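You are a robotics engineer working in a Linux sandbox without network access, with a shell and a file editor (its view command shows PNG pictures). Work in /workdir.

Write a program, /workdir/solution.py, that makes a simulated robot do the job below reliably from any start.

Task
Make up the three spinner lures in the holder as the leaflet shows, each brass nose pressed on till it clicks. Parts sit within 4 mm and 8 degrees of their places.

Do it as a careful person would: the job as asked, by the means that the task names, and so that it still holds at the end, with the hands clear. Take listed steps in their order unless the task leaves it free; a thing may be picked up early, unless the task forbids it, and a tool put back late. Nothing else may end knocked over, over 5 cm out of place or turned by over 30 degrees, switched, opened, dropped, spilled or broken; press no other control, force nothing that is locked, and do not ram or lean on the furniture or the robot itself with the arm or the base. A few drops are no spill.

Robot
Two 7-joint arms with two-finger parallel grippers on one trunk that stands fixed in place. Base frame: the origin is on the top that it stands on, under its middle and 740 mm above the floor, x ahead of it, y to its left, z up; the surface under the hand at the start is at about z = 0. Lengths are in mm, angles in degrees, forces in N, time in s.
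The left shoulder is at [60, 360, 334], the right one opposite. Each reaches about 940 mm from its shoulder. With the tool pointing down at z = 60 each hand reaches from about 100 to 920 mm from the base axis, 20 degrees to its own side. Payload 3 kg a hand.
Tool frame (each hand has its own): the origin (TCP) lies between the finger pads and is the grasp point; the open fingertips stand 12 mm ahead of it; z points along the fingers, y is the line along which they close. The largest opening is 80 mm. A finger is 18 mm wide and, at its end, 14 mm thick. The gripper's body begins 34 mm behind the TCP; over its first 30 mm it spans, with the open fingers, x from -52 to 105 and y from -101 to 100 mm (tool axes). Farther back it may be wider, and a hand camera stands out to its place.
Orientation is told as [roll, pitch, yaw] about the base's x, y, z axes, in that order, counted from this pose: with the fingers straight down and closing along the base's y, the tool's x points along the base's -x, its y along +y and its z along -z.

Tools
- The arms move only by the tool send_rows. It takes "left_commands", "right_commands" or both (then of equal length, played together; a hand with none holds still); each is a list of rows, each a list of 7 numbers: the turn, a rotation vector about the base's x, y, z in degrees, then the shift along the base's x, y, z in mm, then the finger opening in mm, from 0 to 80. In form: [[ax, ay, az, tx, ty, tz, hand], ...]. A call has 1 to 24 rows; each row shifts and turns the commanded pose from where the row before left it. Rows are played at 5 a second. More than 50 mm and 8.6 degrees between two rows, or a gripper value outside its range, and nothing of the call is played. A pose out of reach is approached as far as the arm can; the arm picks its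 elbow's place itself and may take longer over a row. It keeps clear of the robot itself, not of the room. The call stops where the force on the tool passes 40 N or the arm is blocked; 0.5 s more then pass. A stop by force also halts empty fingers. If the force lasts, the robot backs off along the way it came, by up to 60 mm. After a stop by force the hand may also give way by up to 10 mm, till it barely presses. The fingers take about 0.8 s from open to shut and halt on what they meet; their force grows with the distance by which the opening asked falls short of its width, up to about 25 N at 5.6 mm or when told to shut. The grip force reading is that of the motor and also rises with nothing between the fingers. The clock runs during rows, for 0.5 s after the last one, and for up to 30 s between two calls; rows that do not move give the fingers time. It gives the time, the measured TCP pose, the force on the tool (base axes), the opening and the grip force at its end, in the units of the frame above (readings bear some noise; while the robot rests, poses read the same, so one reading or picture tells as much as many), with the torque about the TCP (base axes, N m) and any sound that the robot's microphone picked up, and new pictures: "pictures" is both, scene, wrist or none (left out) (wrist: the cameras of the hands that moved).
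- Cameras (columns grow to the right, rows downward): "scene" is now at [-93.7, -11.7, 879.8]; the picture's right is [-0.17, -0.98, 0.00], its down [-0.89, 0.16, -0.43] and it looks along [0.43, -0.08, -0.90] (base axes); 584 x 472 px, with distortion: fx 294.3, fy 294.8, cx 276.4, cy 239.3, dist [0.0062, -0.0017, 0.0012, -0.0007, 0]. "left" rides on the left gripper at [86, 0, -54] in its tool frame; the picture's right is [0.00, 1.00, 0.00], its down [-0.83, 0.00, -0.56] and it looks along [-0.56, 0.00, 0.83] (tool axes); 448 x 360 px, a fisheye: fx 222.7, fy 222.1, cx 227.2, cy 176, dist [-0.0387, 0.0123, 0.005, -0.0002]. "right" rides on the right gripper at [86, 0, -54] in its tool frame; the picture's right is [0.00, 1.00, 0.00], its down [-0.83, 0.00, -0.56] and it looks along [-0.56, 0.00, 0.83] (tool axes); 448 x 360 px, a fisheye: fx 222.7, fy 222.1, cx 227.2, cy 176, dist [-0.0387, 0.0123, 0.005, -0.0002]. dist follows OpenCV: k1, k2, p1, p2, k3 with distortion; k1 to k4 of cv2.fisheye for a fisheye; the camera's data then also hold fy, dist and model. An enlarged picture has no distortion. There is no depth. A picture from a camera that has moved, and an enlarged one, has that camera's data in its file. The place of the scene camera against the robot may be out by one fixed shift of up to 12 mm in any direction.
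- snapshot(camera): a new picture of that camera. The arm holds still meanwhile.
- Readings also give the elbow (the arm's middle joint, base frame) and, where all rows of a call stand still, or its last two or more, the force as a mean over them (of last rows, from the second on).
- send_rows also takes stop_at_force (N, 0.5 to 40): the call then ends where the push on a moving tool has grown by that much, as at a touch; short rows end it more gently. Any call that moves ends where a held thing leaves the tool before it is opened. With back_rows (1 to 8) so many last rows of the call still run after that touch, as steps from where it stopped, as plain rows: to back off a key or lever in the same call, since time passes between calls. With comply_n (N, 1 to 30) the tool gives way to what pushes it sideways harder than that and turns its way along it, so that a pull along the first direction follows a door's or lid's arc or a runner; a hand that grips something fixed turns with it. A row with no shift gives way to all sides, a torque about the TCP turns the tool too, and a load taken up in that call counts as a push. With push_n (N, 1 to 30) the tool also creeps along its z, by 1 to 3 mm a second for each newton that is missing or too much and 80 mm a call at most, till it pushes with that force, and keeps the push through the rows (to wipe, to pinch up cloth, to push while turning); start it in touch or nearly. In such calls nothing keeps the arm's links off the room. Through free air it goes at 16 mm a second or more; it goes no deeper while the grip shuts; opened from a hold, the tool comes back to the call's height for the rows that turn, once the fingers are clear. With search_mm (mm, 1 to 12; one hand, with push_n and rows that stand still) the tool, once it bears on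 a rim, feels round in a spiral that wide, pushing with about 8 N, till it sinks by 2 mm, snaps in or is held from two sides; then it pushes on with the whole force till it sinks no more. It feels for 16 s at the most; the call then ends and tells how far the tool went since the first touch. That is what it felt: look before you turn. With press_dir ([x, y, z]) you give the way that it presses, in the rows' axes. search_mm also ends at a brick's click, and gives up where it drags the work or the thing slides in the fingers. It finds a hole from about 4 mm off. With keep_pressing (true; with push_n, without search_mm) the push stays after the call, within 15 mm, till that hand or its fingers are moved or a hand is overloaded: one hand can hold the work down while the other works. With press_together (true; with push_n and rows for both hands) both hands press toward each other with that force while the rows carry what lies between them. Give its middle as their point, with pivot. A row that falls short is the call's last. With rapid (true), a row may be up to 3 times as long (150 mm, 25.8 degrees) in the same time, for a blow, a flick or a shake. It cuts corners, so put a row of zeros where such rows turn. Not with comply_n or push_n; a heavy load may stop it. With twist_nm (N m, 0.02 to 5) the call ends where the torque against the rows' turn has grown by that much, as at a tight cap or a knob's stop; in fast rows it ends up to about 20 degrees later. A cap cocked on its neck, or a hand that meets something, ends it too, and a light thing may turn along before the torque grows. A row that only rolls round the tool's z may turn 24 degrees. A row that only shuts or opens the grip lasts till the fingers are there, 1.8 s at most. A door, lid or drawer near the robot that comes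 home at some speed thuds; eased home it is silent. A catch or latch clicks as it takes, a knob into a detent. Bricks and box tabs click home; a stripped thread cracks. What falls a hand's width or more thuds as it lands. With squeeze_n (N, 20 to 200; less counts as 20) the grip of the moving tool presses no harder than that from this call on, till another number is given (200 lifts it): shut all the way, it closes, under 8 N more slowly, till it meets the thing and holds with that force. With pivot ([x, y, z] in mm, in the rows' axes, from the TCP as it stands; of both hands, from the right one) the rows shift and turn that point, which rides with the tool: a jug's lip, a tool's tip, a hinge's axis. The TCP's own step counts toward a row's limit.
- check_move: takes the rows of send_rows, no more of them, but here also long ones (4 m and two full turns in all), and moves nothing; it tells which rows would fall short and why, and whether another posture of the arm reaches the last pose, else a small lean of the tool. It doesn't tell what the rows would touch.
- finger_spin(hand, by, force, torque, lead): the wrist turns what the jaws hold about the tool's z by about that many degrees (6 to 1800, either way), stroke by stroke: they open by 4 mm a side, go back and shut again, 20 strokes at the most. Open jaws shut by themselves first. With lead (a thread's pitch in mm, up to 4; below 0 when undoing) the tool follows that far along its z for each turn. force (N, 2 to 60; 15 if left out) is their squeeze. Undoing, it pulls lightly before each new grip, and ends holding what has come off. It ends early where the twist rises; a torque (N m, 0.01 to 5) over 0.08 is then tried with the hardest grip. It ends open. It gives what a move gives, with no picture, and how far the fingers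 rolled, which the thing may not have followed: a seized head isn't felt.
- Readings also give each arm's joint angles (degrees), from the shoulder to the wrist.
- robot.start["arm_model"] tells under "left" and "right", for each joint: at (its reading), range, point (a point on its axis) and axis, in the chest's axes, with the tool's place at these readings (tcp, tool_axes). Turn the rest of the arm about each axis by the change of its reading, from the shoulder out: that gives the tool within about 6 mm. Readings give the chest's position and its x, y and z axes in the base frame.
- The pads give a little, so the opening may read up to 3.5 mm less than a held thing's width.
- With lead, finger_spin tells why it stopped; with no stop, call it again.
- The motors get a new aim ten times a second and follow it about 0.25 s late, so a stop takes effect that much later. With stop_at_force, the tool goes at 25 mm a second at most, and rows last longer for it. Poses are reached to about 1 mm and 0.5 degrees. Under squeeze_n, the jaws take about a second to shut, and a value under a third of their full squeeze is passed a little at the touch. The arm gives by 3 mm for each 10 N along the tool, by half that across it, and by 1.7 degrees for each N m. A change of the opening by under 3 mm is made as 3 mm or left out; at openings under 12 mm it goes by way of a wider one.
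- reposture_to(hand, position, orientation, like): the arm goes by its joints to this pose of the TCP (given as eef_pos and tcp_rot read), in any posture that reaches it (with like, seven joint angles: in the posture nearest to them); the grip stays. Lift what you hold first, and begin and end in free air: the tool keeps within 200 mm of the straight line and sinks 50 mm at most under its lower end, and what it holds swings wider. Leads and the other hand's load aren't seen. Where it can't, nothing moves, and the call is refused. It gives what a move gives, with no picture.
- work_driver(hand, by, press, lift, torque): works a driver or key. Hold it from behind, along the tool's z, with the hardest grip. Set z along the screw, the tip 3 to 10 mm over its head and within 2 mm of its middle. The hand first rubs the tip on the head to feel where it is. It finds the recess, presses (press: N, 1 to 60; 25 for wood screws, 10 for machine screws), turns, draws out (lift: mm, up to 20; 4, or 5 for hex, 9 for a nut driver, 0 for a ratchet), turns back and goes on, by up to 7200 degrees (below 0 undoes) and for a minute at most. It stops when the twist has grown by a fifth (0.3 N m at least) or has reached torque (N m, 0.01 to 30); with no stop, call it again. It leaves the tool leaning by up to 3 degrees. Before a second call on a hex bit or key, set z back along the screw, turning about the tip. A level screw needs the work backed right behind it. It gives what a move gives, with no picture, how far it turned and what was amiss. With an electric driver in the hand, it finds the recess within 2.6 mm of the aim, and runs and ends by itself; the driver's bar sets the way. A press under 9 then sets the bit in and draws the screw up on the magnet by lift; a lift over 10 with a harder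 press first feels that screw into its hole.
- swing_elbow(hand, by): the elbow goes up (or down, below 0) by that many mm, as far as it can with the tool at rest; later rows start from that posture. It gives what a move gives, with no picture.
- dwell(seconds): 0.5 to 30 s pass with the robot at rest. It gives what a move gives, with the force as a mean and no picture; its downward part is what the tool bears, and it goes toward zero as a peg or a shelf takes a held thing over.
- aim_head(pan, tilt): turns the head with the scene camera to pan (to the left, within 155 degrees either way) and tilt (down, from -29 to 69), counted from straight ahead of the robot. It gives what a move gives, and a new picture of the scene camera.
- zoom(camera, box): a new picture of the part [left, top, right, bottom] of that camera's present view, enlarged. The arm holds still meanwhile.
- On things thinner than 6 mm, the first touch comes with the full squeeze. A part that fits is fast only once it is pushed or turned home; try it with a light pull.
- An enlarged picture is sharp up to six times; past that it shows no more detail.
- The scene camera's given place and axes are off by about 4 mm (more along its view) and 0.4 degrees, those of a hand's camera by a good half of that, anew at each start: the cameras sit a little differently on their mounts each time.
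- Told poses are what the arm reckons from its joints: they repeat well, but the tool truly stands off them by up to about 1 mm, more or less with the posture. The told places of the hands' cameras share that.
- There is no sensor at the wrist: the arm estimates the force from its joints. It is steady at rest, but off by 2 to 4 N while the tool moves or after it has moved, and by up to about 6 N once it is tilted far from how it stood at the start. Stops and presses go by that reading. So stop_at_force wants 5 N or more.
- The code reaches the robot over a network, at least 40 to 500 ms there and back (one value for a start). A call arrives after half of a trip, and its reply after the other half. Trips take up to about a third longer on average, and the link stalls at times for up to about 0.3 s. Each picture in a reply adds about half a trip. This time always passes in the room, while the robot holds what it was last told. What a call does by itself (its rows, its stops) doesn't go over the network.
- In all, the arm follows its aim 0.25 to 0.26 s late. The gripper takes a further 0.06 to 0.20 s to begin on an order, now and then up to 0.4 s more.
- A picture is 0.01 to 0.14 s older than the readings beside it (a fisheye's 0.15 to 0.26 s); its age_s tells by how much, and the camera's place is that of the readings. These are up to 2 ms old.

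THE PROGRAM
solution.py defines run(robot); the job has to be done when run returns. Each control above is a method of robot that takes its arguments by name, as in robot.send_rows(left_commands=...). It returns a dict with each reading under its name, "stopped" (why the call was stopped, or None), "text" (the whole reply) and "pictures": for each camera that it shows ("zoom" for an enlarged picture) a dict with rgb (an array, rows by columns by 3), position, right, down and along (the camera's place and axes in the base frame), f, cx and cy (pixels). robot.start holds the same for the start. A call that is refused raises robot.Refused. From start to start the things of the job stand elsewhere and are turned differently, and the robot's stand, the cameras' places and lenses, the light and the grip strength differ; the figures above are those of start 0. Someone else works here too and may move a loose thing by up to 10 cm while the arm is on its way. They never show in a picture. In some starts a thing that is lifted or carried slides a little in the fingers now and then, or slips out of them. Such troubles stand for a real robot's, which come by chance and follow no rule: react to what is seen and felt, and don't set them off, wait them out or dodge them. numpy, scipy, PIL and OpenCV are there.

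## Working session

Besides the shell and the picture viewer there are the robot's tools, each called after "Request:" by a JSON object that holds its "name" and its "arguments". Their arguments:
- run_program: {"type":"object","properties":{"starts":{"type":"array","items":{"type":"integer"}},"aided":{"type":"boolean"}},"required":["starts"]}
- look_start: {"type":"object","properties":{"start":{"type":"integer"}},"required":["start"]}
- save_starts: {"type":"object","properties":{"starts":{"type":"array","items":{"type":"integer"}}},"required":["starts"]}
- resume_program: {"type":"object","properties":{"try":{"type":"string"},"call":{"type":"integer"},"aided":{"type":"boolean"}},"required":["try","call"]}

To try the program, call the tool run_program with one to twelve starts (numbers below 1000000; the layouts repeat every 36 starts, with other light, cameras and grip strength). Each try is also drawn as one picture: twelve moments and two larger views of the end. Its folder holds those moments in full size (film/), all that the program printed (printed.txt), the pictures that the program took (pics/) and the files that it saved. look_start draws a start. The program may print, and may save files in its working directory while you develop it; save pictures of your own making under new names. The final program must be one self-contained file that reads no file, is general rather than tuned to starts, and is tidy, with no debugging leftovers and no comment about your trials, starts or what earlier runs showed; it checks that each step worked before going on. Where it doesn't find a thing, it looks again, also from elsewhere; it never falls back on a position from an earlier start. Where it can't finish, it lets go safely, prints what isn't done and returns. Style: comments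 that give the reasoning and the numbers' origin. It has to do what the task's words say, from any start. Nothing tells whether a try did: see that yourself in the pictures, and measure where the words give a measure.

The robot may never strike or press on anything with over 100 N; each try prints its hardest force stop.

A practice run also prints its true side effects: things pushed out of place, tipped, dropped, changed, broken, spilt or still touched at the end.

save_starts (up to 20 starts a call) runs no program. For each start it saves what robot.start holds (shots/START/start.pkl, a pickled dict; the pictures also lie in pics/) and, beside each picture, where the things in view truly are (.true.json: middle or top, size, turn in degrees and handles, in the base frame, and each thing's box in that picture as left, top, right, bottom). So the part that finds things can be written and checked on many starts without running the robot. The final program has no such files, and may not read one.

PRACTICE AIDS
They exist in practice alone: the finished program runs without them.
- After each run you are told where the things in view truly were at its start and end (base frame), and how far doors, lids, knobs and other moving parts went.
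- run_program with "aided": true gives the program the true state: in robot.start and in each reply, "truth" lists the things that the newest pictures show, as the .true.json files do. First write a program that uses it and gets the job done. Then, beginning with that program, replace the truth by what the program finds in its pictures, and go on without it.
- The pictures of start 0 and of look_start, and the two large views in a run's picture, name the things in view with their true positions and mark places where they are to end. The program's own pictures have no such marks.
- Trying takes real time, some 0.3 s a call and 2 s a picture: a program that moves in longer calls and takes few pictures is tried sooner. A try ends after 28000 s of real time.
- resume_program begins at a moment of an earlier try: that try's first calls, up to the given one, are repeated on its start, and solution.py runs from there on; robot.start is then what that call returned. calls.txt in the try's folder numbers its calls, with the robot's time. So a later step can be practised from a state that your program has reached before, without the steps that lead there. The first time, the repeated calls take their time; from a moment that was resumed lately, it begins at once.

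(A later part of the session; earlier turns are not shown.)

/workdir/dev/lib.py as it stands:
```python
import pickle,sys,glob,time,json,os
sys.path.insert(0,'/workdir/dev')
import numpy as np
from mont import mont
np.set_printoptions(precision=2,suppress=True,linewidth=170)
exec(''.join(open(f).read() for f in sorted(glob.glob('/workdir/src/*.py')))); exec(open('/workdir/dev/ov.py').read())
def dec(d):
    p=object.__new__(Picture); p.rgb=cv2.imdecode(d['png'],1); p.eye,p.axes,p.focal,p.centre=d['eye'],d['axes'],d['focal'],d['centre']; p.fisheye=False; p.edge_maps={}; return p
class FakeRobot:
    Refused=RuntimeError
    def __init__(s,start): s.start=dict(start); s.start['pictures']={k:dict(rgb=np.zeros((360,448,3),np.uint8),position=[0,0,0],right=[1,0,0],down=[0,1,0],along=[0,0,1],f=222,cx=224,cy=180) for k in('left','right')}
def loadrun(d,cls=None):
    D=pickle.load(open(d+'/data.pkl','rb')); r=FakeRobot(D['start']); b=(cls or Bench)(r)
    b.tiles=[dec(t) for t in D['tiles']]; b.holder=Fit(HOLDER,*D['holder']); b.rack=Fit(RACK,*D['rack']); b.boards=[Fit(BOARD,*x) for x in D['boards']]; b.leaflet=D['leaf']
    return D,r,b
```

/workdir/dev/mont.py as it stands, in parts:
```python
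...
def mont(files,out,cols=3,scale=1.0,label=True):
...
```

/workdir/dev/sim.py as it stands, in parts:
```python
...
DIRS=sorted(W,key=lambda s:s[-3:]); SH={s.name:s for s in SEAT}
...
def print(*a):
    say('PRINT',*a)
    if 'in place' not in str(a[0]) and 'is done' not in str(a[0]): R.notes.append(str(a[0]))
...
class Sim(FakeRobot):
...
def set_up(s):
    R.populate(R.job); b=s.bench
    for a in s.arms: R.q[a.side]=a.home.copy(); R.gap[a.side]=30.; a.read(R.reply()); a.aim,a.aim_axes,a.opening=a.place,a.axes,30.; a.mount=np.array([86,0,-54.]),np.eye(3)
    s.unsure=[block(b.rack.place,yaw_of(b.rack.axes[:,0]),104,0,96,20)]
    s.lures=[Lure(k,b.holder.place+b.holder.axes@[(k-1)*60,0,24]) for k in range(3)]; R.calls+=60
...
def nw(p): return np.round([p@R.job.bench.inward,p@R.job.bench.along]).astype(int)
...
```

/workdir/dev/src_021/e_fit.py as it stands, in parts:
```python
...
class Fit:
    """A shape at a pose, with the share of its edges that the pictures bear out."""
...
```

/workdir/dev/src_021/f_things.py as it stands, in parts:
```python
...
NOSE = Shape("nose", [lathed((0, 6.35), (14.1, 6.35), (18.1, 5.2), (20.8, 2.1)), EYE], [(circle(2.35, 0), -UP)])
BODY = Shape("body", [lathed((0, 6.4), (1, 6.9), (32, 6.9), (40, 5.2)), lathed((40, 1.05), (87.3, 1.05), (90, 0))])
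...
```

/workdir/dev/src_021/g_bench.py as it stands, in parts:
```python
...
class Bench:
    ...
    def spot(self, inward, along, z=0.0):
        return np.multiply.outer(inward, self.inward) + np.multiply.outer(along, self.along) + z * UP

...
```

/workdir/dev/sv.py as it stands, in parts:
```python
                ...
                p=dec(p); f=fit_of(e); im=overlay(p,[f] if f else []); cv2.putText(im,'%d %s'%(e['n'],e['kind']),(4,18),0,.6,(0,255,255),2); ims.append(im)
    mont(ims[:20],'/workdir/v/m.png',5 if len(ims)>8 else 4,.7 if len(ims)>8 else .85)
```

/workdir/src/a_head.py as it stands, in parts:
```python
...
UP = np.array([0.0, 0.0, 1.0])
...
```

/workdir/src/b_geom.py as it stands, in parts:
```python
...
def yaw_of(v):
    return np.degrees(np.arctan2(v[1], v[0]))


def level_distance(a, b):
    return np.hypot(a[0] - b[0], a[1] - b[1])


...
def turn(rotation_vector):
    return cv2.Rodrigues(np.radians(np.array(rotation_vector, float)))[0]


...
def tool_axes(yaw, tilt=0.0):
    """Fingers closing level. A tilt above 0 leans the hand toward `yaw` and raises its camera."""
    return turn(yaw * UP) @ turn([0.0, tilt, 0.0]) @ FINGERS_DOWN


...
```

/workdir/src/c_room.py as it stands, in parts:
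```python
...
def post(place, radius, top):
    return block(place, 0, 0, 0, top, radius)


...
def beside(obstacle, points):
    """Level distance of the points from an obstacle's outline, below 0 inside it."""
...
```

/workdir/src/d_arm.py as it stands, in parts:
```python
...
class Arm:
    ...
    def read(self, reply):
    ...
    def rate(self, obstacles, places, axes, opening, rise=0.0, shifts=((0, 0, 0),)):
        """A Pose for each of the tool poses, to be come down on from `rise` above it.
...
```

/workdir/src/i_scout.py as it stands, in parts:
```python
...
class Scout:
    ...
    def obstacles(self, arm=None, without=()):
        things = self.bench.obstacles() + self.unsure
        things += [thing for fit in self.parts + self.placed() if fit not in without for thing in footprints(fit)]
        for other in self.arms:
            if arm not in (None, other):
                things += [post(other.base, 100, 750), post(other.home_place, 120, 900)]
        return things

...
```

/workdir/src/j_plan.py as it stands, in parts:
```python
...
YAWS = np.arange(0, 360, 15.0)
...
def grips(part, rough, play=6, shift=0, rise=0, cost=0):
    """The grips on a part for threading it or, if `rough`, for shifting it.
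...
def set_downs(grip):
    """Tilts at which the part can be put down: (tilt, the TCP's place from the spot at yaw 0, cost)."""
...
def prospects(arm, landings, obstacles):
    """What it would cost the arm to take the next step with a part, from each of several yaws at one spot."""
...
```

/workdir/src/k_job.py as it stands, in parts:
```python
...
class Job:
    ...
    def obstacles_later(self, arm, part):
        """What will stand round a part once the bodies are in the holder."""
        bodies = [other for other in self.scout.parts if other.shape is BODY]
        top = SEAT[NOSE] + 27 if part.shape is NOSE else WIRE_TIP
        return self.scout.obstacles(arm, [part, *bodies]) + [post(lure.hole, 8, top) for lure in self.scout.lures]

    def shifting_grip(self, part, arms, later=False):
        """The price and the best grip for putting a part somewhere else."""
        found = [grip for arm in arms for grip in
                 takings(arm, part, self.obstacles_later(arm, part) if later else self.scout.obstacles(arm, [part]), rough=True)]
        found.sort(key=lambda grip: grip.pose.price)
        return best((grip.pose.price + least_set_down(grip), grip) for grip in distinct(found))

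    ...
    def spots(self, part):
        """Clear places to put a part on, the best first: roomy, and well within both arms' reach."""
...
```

```bash
cd /workdir; sleep 200; tail -3 /tmp/a.txt; tail -4 /tmp/b.txt; export OMP_NUM_THREADS=1 OPENBLAS_NUM_THREADS=1; V=1 python dev/sim.py 5:0 | grep -v "in place" | tail -48 | cut -c1-170 | head -30
```

```text
7 0 FAIL calls 599 pics 117 picks 15 cpu 45 | moving the gold propeller away from the holder; no room to take the pink big bead x10; dear nose [-52 670] 120 r1.6
8 0 FAIL calls 624 pics 129 picks 16 cpu 50 | moving the gold propeller away from the holder; no room to take the brass nose x20
9 0 OK  calls 806 pics 155 picks 24 cpu 74 | moving the black small bead away from the holder; dear small bead [150 445] 69 r4.7
12 0 FAIL calls 936 pics 167 picks 35 cpu 98 | moving the brass nose away from the holder
13 0 OK  calls 729 pics 145 picks 20 cpu 70 | dear propeller [164 106] 63 r2.6; dear propeller [266 277] 74 r15.0; dear propeller [181  29] 91 r1.8
14 0 FAIL calls 893 pics 155 picks 34 cpu 127 | dear nose [135 456] 104 r1.9; no room to take the white small bead x9
15 0 OK  calls 788 pics 157 picks 23 cpu 87 | moving the yellow small bead away from the holder; moving the orange big bead away from the holder; dear nose [296 589] 87 r3.8; dear nose [167 157] 137 r2.2; no arm finds a way there; dear nose [167 157] 97 r2.2
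[597]   to right cost 417 room 10.3 yaw -60 tilt 45 nw [  1 220] q [ 75.  25.   1. 133. 113.  32.  28.]
[608] pick nose tilt 90 [  0 220] open 25 right cost 8 room 15.0 yaw -240 tilt -0 nw [ -1 220] q [ 80.  26.  -0. 131.   0.  23. -40.]
[615]   to right cost 154 room 9.5 yaw 45 tilt 0 nw [  0 221] q [ 79.  26.   1. 131.  -1.  23.  35.]
[624] pick nose tilt 90 [  0 220] open 25 right cost 24 room 7.0 yaw -135 tilt -30 nw [  0 221] q [  75.   35.    0.  110.   16.   62. -161.]
[635]   to right cost 59 room 3.8 yaw 75 tilt 45 nw [255 248] q [ 56.  37.  -0. 110. -14.  77. -11.]
[646] pick nose tilt 0 [260 240] open 25 right cost 12 room 15.0 yaw -30 tilt 12 nw [260 240] q [ 50.  19.  -1. 142.  31.  24.  51.]
[654]   to right cost 7 room 15.0 yaw -241 tilt 12 nw [ 90 339] q [ 68.  27.  -0. 112. -13.  49. -43.]
[676] pick nose tilt 90 [ 33 163] open 25 right cost 17 room 13.3 yaw -168 tilt -24 nw [ 33 162] q [  76.   22.   -0.  135.   35.   40. -147.]
[683]   to right cost 407 room 15.0 yaw -105 tilt -24 nw [ 41 159] q [  79.   25.    0.  128.    2.   51. -178.]
[692] pick nose tilt 90 [ 40 160] open 25 right cost 14 room 15.0 yaw -105 tilt -24 nw [ 41 159] q [  79.   25.    0.  128.    2.   51. -178.]
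[699]   to right cost 407 room 15.0 yaw -105 tilt -24 nw [ 41 159] q [  79.   25.    0.  128.    2.   51. -178.]
[708] pick nose tilt 90 [ 40 160] open 25 right cost 14 room 15.0 yaw -105 tilt -24 nw [ 41 159] q [  79.   25.    0.  128.    2.   51. -178.]
[715]   to right cost 407 room 15.0 yaw -105 tilt -24 nw [ 41 159] q [  79.   25.    0.  128.    2.   51. -178.]
[724] pick nose tilt 90 [ 40 160] open 25 right cost 14 room 15.0 yaw -105 tilt -24 nw [ 41 159] q [  79.   25.    0.  128.    2.   51. -178.]
[731]   to right cost 407 room 15.0 yaw -105 tilt -24 nw [ 41 159] q [  79.   25.    0.  128.    2.   51. -178.]
[740] pick nose tilt 90 [ 40 160] open 25 right cost 14 room 15.0 yaw -105 tilt -24 nw [ 41 159] q [  79.   25.    0.  128.    2.   51. -178.]
[747]   to right cost 407 room 15.0 yaw -105 tilt -24 nw [ 41 159] q [  79.   25.    0.  128.    2.   51. -178.]
[756] pick nose tilt 90 [ 40 160] open 25 right cost 14 room 15.0 yaw -105 tilt -24 nw [ 41 159] q [  79.   25.    0.  128.    2.   51. -178.]
[763]   to right cost 407 room 15.0 yaw -105 tilt -24 nw [ 41 159] q [  79.   25.    0.  128.    2.   51. -178.]
[772] pick nose tilt 90 [ 40 160] open 25 right cost 14 room 15.0 yaw -105 tilt -24 nw [ 41 159] q [  79.   25.    0.  128.    2.   51. -178.]
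[779]   to right cost 407 room 15.0 yaw -105 tilt -24 nw [ 41 159] q [  79.   25.    0.  128.    2.   51. -178.]
[788] pick nose tilt 90 [ 40 160] open 25 right cost 14 room 15.0 yaw -105 tilt -24 nw [ 41 159] q [  79.   25.    0.  128.    2.   51. -178.]
[795]   to right cost 407 room 15.0 yaw -105 tilt -24 nw [ 41 159] q [  79.   25.    0.  128.    2.   51. -178.]
[804] pick nose tilt 90 [ 40 160] open 25 right cost 14 room 15.0 yaw -105 tilt -24 nw [ 41 159] q [  79.   25.    0.  128.    2.   51. -178.]
[811]   to right cost 407 room 15.0 yaw -105 tilt -24 nw [ 41 159] q [  79.   25.    0.  128.    2.   51. -178.]
[820] pick nose tilt 90 [ 40 160] open 25 right cost 14 room 15.0 yaw -105 tilt -24 nw [ 41 159] q [  79.   25.    0.  128.    2.   51. -178.]
[827]   to right cost 407 room 15.0 yaw -105 tilt -24 nw [ 41 159] q [  79.   25.    0.  128.    2.   51. -178.]
[836] pick nose tilt 90 [ 40 160] open 25 right cost 14 room 15.0 yaw -105 tilt -24 nw [ 41 159] q [  79.   25.    0.  128.    2.   51. -178.]
[843]   to right cost 407 room 15.0 yaw -105 tilt -24 nw [ 41 159] q [  79.   25.    0.  128.    2.   51. -178.]
[852] pick nose tilt 90 [ 40 160] open 25 right cost 14 room 15.0 yaw -105 tilt -24 nw [ 41 159] q [  79.   25.    0.  128.    2.   51. -178.]
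```

```bash
cd /workdir; export OMP_NUM_THREADS=1 OPENBLAS_NUM_THREADS=1; cat > /tmp/t.py <<'E'
exec(open('/workdir/dev/sim.py').read().split("if __name__")[0])
R=Sim(DIRS[5],0); job=R.job=Job(R); job.scout.set_up(); b=job.bench; far=job.scout.arms[0]
n=Fit(NOSE,b.spot(40,160,6.35),turn([0,90,0]))
for g in grips(n,True): print(g.tilt,round(g.opening),np.round(g.held.axes[:,2],2),np.round(g.held.place,1),[(t,np.round(c)) for t,o,c in set_downs(g)])
obs=job.obstacles_later(far,n)
for w in (160,220):
  L=[Fit(NOSE,b.spot(40,w,6.35),turn(y*UP)@turn([0,90,0])) for y in YAWS]
  print(prospects(far,L,obs).round())
print([nw(s) for s in (job.scout.__setattr__('active',far) or job.spots(n))], nw(b.leaflet[0]),[(nw(x.place),round(yaw_of(x.axes[:,0]))) for x in b.boards])
E
python /tmp/t.py 2>&1 | sed 's/^print//' | head -60; V=1 python /tmp/t.py | cut -c1-200
```

```text
[62] PRINT -30 25 [ 0.87 -0.   -0.5 ] [-4.9  0.  14.4] [(-30, np.int64(100)), (50, np.float64(17.0)), (45, np.float64(20.0))]
[62] PRINT -24 25 [ 0.91 -0.   -0.41] [-6.5  0.  13.6] [(-24, np.int64(100)), (50, np.float64(20.0)), (45, np.float64(25.0))]
[62] PRINT -12 25 [ 0.98 -0.   -0.21] [-9.4  0.  11. ] [(-12, np.int64(100))]
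[62] PRINT 0 25 [ 1. -0. -0.] [-11.5   0.    7.2] [(0, np.int64(100))]
[62] PRINT 12 25 [ 0.98 -0.    0.21] [-13.1   0.    6.2] [(12, np.int64(100))]
[62] PRINT 24 25 [ 0.91 -0.    0.41] [-14.5   0.    4.3] [(24, np.int64(100))]
[62] PRINT 36 25 [ 0.81 -0.    0.59] [-15.3   0.    1.5] [(36, np.int64(100))]
[62] PRINT 45 25 [ 0.71 -0.    0.71] [-13.7   0.    0.4] [(45, np.int64(100))]
[62] PRINT 50 25 [ 0.64 -0.    0.77] [-12.7   0.    0.1] [(50, np.int64(100))]
[62] PRINT -30 25 [-0.87  0.    0.5 ] [15.   0.   2.9] [(-30, np.int64(100))]
[62] PRINT -24 25 [-0.91  0.    0.41] [14.5  0.   4.3] [(-24, np.int64(100))]
[62] PRINT -12 25 [-0.98  0.    0.21] [13.1  0.   6.2] [(-12, np.int64(100))]
[62] PRINT 0 25 [-1.  0. -0.] [11.5  0.   7.2] [(0, np.int64(100))]
[62] PRINT 12 25 [-0.98  0.   -0.21] [ 9.4  0.  11. ] [(12, np.int64(100))]
[62] PRINT 24 25 [-0.91  0.   -0.41] [ 6.5  0.  13.6] [(24, np.int64(100))]
[62] PRINT 36 25 [-0.81  0.   -0.59] [ 3.3  0.  15. ] [(36, np.int64(100))]
[62] PRINT 45 25 [-0.71  0.   -0.71] [ 2.6  0.  16.7] [(-24, np.float64(25.0)), (-30, np.float64(18.0)), (45, np.int64(100))]
[62] PRINT 50 25 [-0.64  0.   -0.77] [ 2.1  0.  17.7] [(-24, np.float64(19.0)), (50, np.int64(100)), (-30, np.float64(12.0))]
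[62] PRINT -30 39 [-0. -1. -0.] [ 5.  13.4  8.7] [(-30, np.int64(100))]
[62] PRINT -24 39 [-0. -1. -0.] [ 4.  13.4  8.9] [(-24, np.int64(100))]
[62] PRINT -12 39 [-0. -1. -0.] [ 1.8 13.4  8.6] [(-12, np.int64(100))]
[62] PRINT 0 39 [-0. -1. -0.] [ 0.  13.4  7.2] [(0, np.int64(100))]
[62] PRINT 12 39 [-0. -1. -0.] [-1.8 13.4  8.6] [(12, np.int64(100))]
[62] PRINT 24 39 [-0. -1. -0.] [-4.  13.4  8.9] [(24, np.int64(100))]
[62] PRINT 36 39 [-0. -1. -0.] [-6.  13.4  8.2] [(36, np.int64(100))]
[62] PRINT 45 39 [-0. -1. -0.] [-5.6 13.4  8.6] [(45, np.int64(100))]
[62] PRINT 50 39 [ 0. -1. -0.] [-5.3 13.4  8.9] [(50, np.int64(100))]
[62] PRINT -30 39 [-0.  1. -0.] [  5.  -13.4   8.7] [(-30, np.int64(100))]
[62] PRINT -24 39 [-0.  1. -0.] [  4.  -13.4   8.9] [(-24, np.int64(100))]
[62] PRINT -12 39 [-0.  1. -0.] [  1.8 -13.4   8.6] [(-12, np.int64(100))]
[62] PRINT 0 39 [-0.  1. -0.] [  0.  -13.4   7.2] [(0, np.int64(100))]
[62] PRINT 12 39 [-0.  1. -0.] [ -1.8 -13.4   8.6] [(12, np.int64(100))]
[62] PRINT 24 39 [-0.  1. -0.] [ -4.  -13.4   8.9] [(24, np.int64(100))]
[62] PRINT 36 39 [-0.  1. -0.] [ -6.  -13.4   8.2] [(36, np.int64(100))]
[62] PRINT 45 39 [-0.  1. -0.] [ -5.6 -13.4   8.6] [(45, np.int64(100))]
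[62] PRINT 50 39 [ 0.  1. -0.] [ -5.3 -13.4   8.9] [(50, np.int64(100))]
[62] PRINT [ 37.  36.  35.  36.  33.  33.  36.  43. 300. 300. 300. 300. 300. 300. 300. 300. 300. 300. 300. 300. 300. 300.  82.  37.]
[62] PRINT [300. 300. 300. 300.  45. 300.  43. 300. 300. 300. 300. 300. 300. 300. 300. 300. 300. 300. 300.  52.  45.  47. 300.  62.]
[62] PRINT [array([  0, 200]), array([-40, 160]), array([  0, 260]), array([-20, 380]), array([260, 200]), array([ 40, 160]), array([-20, 320]), array([260, 260])] [332 451] [(array([147, 143]), 39), 
```

```bash
cd /workdir; export OMP_NUM_THREADS=1 OPENBLAS_NUM_THREADS=1; tail -4 /tmp/b.txt | cut -c1-250; cat > dev/draw.py <<'E'
def draw(job,parts,centre=None,span=150,px=420,extra=()):
    b=job.bench; c=nw(centre) if centre is not None else (130,400)
    n,w=np.meshgrid(c[0]+np.linspace(span,-span,px),c[1]+np.linspace(-span,span,px),indexing='ij'); P=b.spot(n,w)
    H=np.zeros(n.shape)
    for t in b.obstacles()+list(extra): H=np.maximum(H,(beside(t,P)<0)*t[-1])
    im=np.dstack([np.uint8(255-np.clip(np.sqrt(H)*22,0,230))]*3)
    for p in parts:
        for s in p.shape.solids:
            X=p.place+s@p.axes.T; uv=np.c_[(X@b.along-c[1]+span),(c[0]+span-X@b.inward)]*px/2/span
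            cv2.fillConvexPoly(im,cv2.convexHull(np.int32(uv)),(220,60,30) if p.shape is not BODY else (0,0,255))
    return np.ascontiguousarray(im)
E
cat > /tmp/t.py <<'E'
exec(open('/workdir/dev/sim.py').read().split("if __name__")[0]); exec(open('/workdir/dev/draw.py').read())
ims=[]
for i,n,w in [(1,284,341),(3,115,390),(3,26,443),(4,145,256),(4,278,435),(7,51,399),(8,136,406),(8,266,435),(14,55,407),(0,-15,82),(14,124,458),(15,147,423)]:
    R=Sim(DIRS[i],0); job=R.job=Job(R); job.scout.set_up(); b=job.bench; s=job.scout; s.parts=list(R.parts); s.unsure=[]
    p=min(s.parts,key=lambda p:level_distance(p.place,b.spot(n,w)))
    now=job.shifting_grip(p,s.arms)[0]; later=job.shifting_grip(p,s.arms,later=True)[0]
    im=draw(job,s.parts,p.middle,110,400,[post(l.hole,2,96) for l in s.lures]); cv2.putText(im,'%d %s now %.0f later %.0f'%(i,p.shape.name,now,later),(4,18),0,.55,(0,140,0),2); ims.append(im)
mont(ims,'/workdir/v/m.png',4,1)
E
rm -f v/m.png; python /tmp/t.py
```

```text
12 0 FAIL calls 936 pics 167 picks 35 cpu 98 | moving the brass nose away from the holder
13 0 OK  calls 729 pics 145 picks 20 cpu 70 | dear propeller [164 106] 63 r2.6; dear propeller [266 277] 74 r15.0; dear propeller [181  29] 91 r1.8
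14 0 FAIL calls 893 pics 155 picks 34 cpu 127 | dear nose [135 456] 104 r1.9; no room to take the white small bead x9
15 0 OK  calls 788 pics 157 picks 23 cpu 87 | moving the yellow small bead away from the holder; moving the orange big bead away from the holder; dear nose [296 589] 87 r3.8; dear nose [167 157] 137 r2.2; no arm finds a way there; dear nose [167 157]
```

View /workdir/v/m.png

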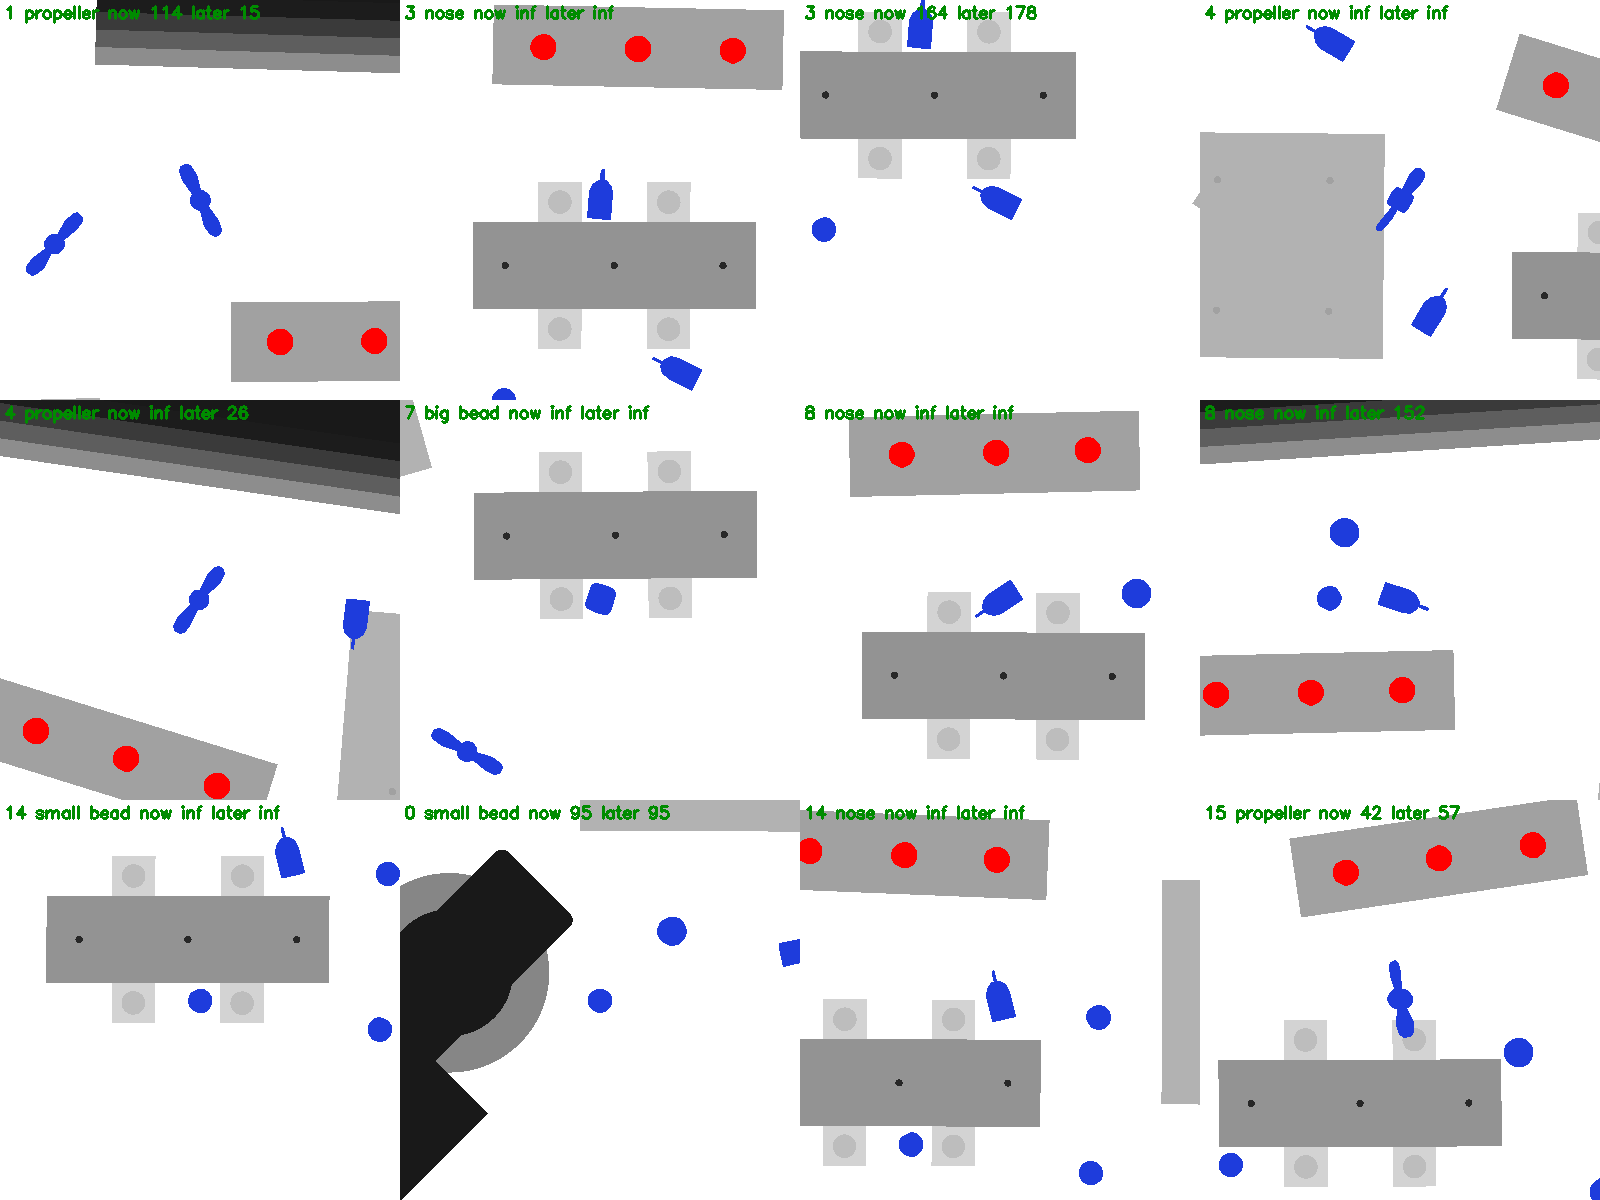

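```bash
cd /workdir; export OMP_NUM_THREADS=1 OPENBLAS_NUM_THREADS=1; cat > /tmp/t.py <<'E'
exec(open('/workdir/dev/sim.py').read().split("if __name__")[0])
R=Sim(DIRS[5],0); job=R.job=Job(R); job.scout.set_up(); b=job.bench; b.boards=[]; job.scout.unsure=[]
n0=Fit(NOSE,b.spot(40,160,6.35),turn([0,90,0]))
builtins.print('holder',nw(b.holder.place),'leaf',nw(b.leaflet[0]))
for arm in job.scout.arms:
  obs=job.obstacles_later(arm,n0); builtins.print(arm.side,'number of 12 yaws with cost<45 at tilt -27/0/47')
  ws=range(100,740,60); builtins.print('    ',' '.join('%8d'%w for w in ws))
  for n in range(300,-61,-60):
    row=[]
    for w in ws:
        P=arm.rate(obs,[b.spot(n,w,17+12)]*36,[tool_axes(y,t) for t in(-27,0,47) for y in range(0,360,30)],25,40)
        row.append('%2d/%2d/%2d'%tuple((np.reshape([p.cost for p in P],(3,12))<45).sum(1)))
    builtins.print('%4d'%n,' '.join(row))
E
python /tmp/t.py
```

```text
holder [ 90 399] leaf [332 451]
right number of 12 yaws with cost<45 at tilt -27/0/47
          100      160      220      280      340      400      460      520      580      640      700
 300  7/ 0/ 8  1/ 4/ 6  2/ 1/ 4  0/ 0/ 2  1/ 0/ 0  1/ 0/ 0  1/ 0/ 0  1/ 0/ 1  0/ 0/ 0  0/ 0/ 0  0/ 0/ 0
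 240  9/10/ 9  6/11/ 7  4/12/ 4  3/ 9/ 3  0/ 0/ 0  0/ 0/ 0  0/ 0/ 0  2/ 3/ 0  1/ 0/ 0  0/ 0/ 0  0/ 0/ 0
 180  8/10/ 7  9/12/ 8  8/12/ 5  4/ 6/ 2  0/ 0/ 0  0/ 0/ 0  0/ 0/ 0  2/ 6/ 0  3/ 0/ 0  0/ 0/ 0  0/ 0/ 0
 120  3/ 2/ 5  8/11/ 7  3/ 9/ 4  2/ 0/ 3  0/ 0/ 0  0/ 0/ 0  0/ 0/ 0  1/ 1/ 0  0/ 0/ 1  0/ 0/ 0  0/ 0/ 0
  60  2/ 0/ 2  5/ 0/ 3  3/ 8/ 2  0/ 0/ 3  0/ 0/ 0  0/ 0/ 0  0/ 0/ 0  0/ 0/ 0  0/ 0/ 0  0/ 0/ 0  0/ 0/ 0
   0  0/ 0/ 1  3/ 0/ 2  2/10/ 1  0/ 4/ 2  0/ 0/ 0  0/ 1/ 0  0/ 1/ 0  0/ 0/ 0  0/ 0/ 0  0/ 0/ 0  0/ 0/ 0
 -60  0/ 0/ 0  0/ 0/ 1  0/ 0/ 2  2/ 0/ 1  1/ 0/ 0  1/ 0/ 0  0/ 9/ 0  3/ 0/ 0  0/ 0/ 0  0/ 0/ 0  0/ 0/ 0
left number of 12 yaws with cost<45 at tilt -27/0/47
          100      160      220      280      340      400      460      520      580      640      700
 300  0/ 0/ 0  0/ 0/ 0  0/ 0/ 0  0/ 0/ 0  1/ 0/ 0  0/ 0/ 0  1/ 0/ 0  0/ 0/ 0  0/ 0/ 0  0/ 0/ 0  3/ 0/ 4
 240  0/ 0/ 0  0/ 0/ 0  0/ 0/ 0  3/ 2/ 1  0/ 0/ 0  0/ 0/ 0  0/ 0/ 0  3/ 2/ 2  3/ 2/ 2  3/ 3/ 3  6/ 5/ 5
 180  0/ 2/ 1  1/ 1/ 1  0/ 2/ 2  1/ 5/ 1  0/ 0/ 0  0/ 0/ 0  0/ 0/ 0  4/ 5/ 3  9/12/ 6  7/12/ 9  9/12/10
 120  2/ 2/ 2  4/10/ 2  3/ 6/ 3  3/ 0/ 3  0/ 0/ 0  0/ 0/ 0  0/ 0/ 0  4/ 0/ 4  7/ 9/ 7  9/12/10  9/12/11
  60  2/ 0/ 2  5/ 0/ 2  4/ 0/ 2  3/ 0/ 3  0/ 0/ 0  0/ 0/ 0  0/ 0/ 0  4/ 0/ 6  7/ 9/ 7  9/12/10  8/11/11
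   0  1/ 0/ 0  0/ 0/ 1  3/ 0/ 2  0/ 0/ 1  0/ 0/ 0  0/ 0/ 0  1/ 0/ 2  4/ 0/ 4  9/11/ 8  9/11/11  9/11/11
 -60  0/ 0/ 0  0/ 0/ 1  0/ 0/ 2  0/ 0/ 1  0/ 0/ 0  0/ 0/ 1  2/ 0/ 3  6/ 0/ 6  9/11/10  8/11/11 10/12/11
```

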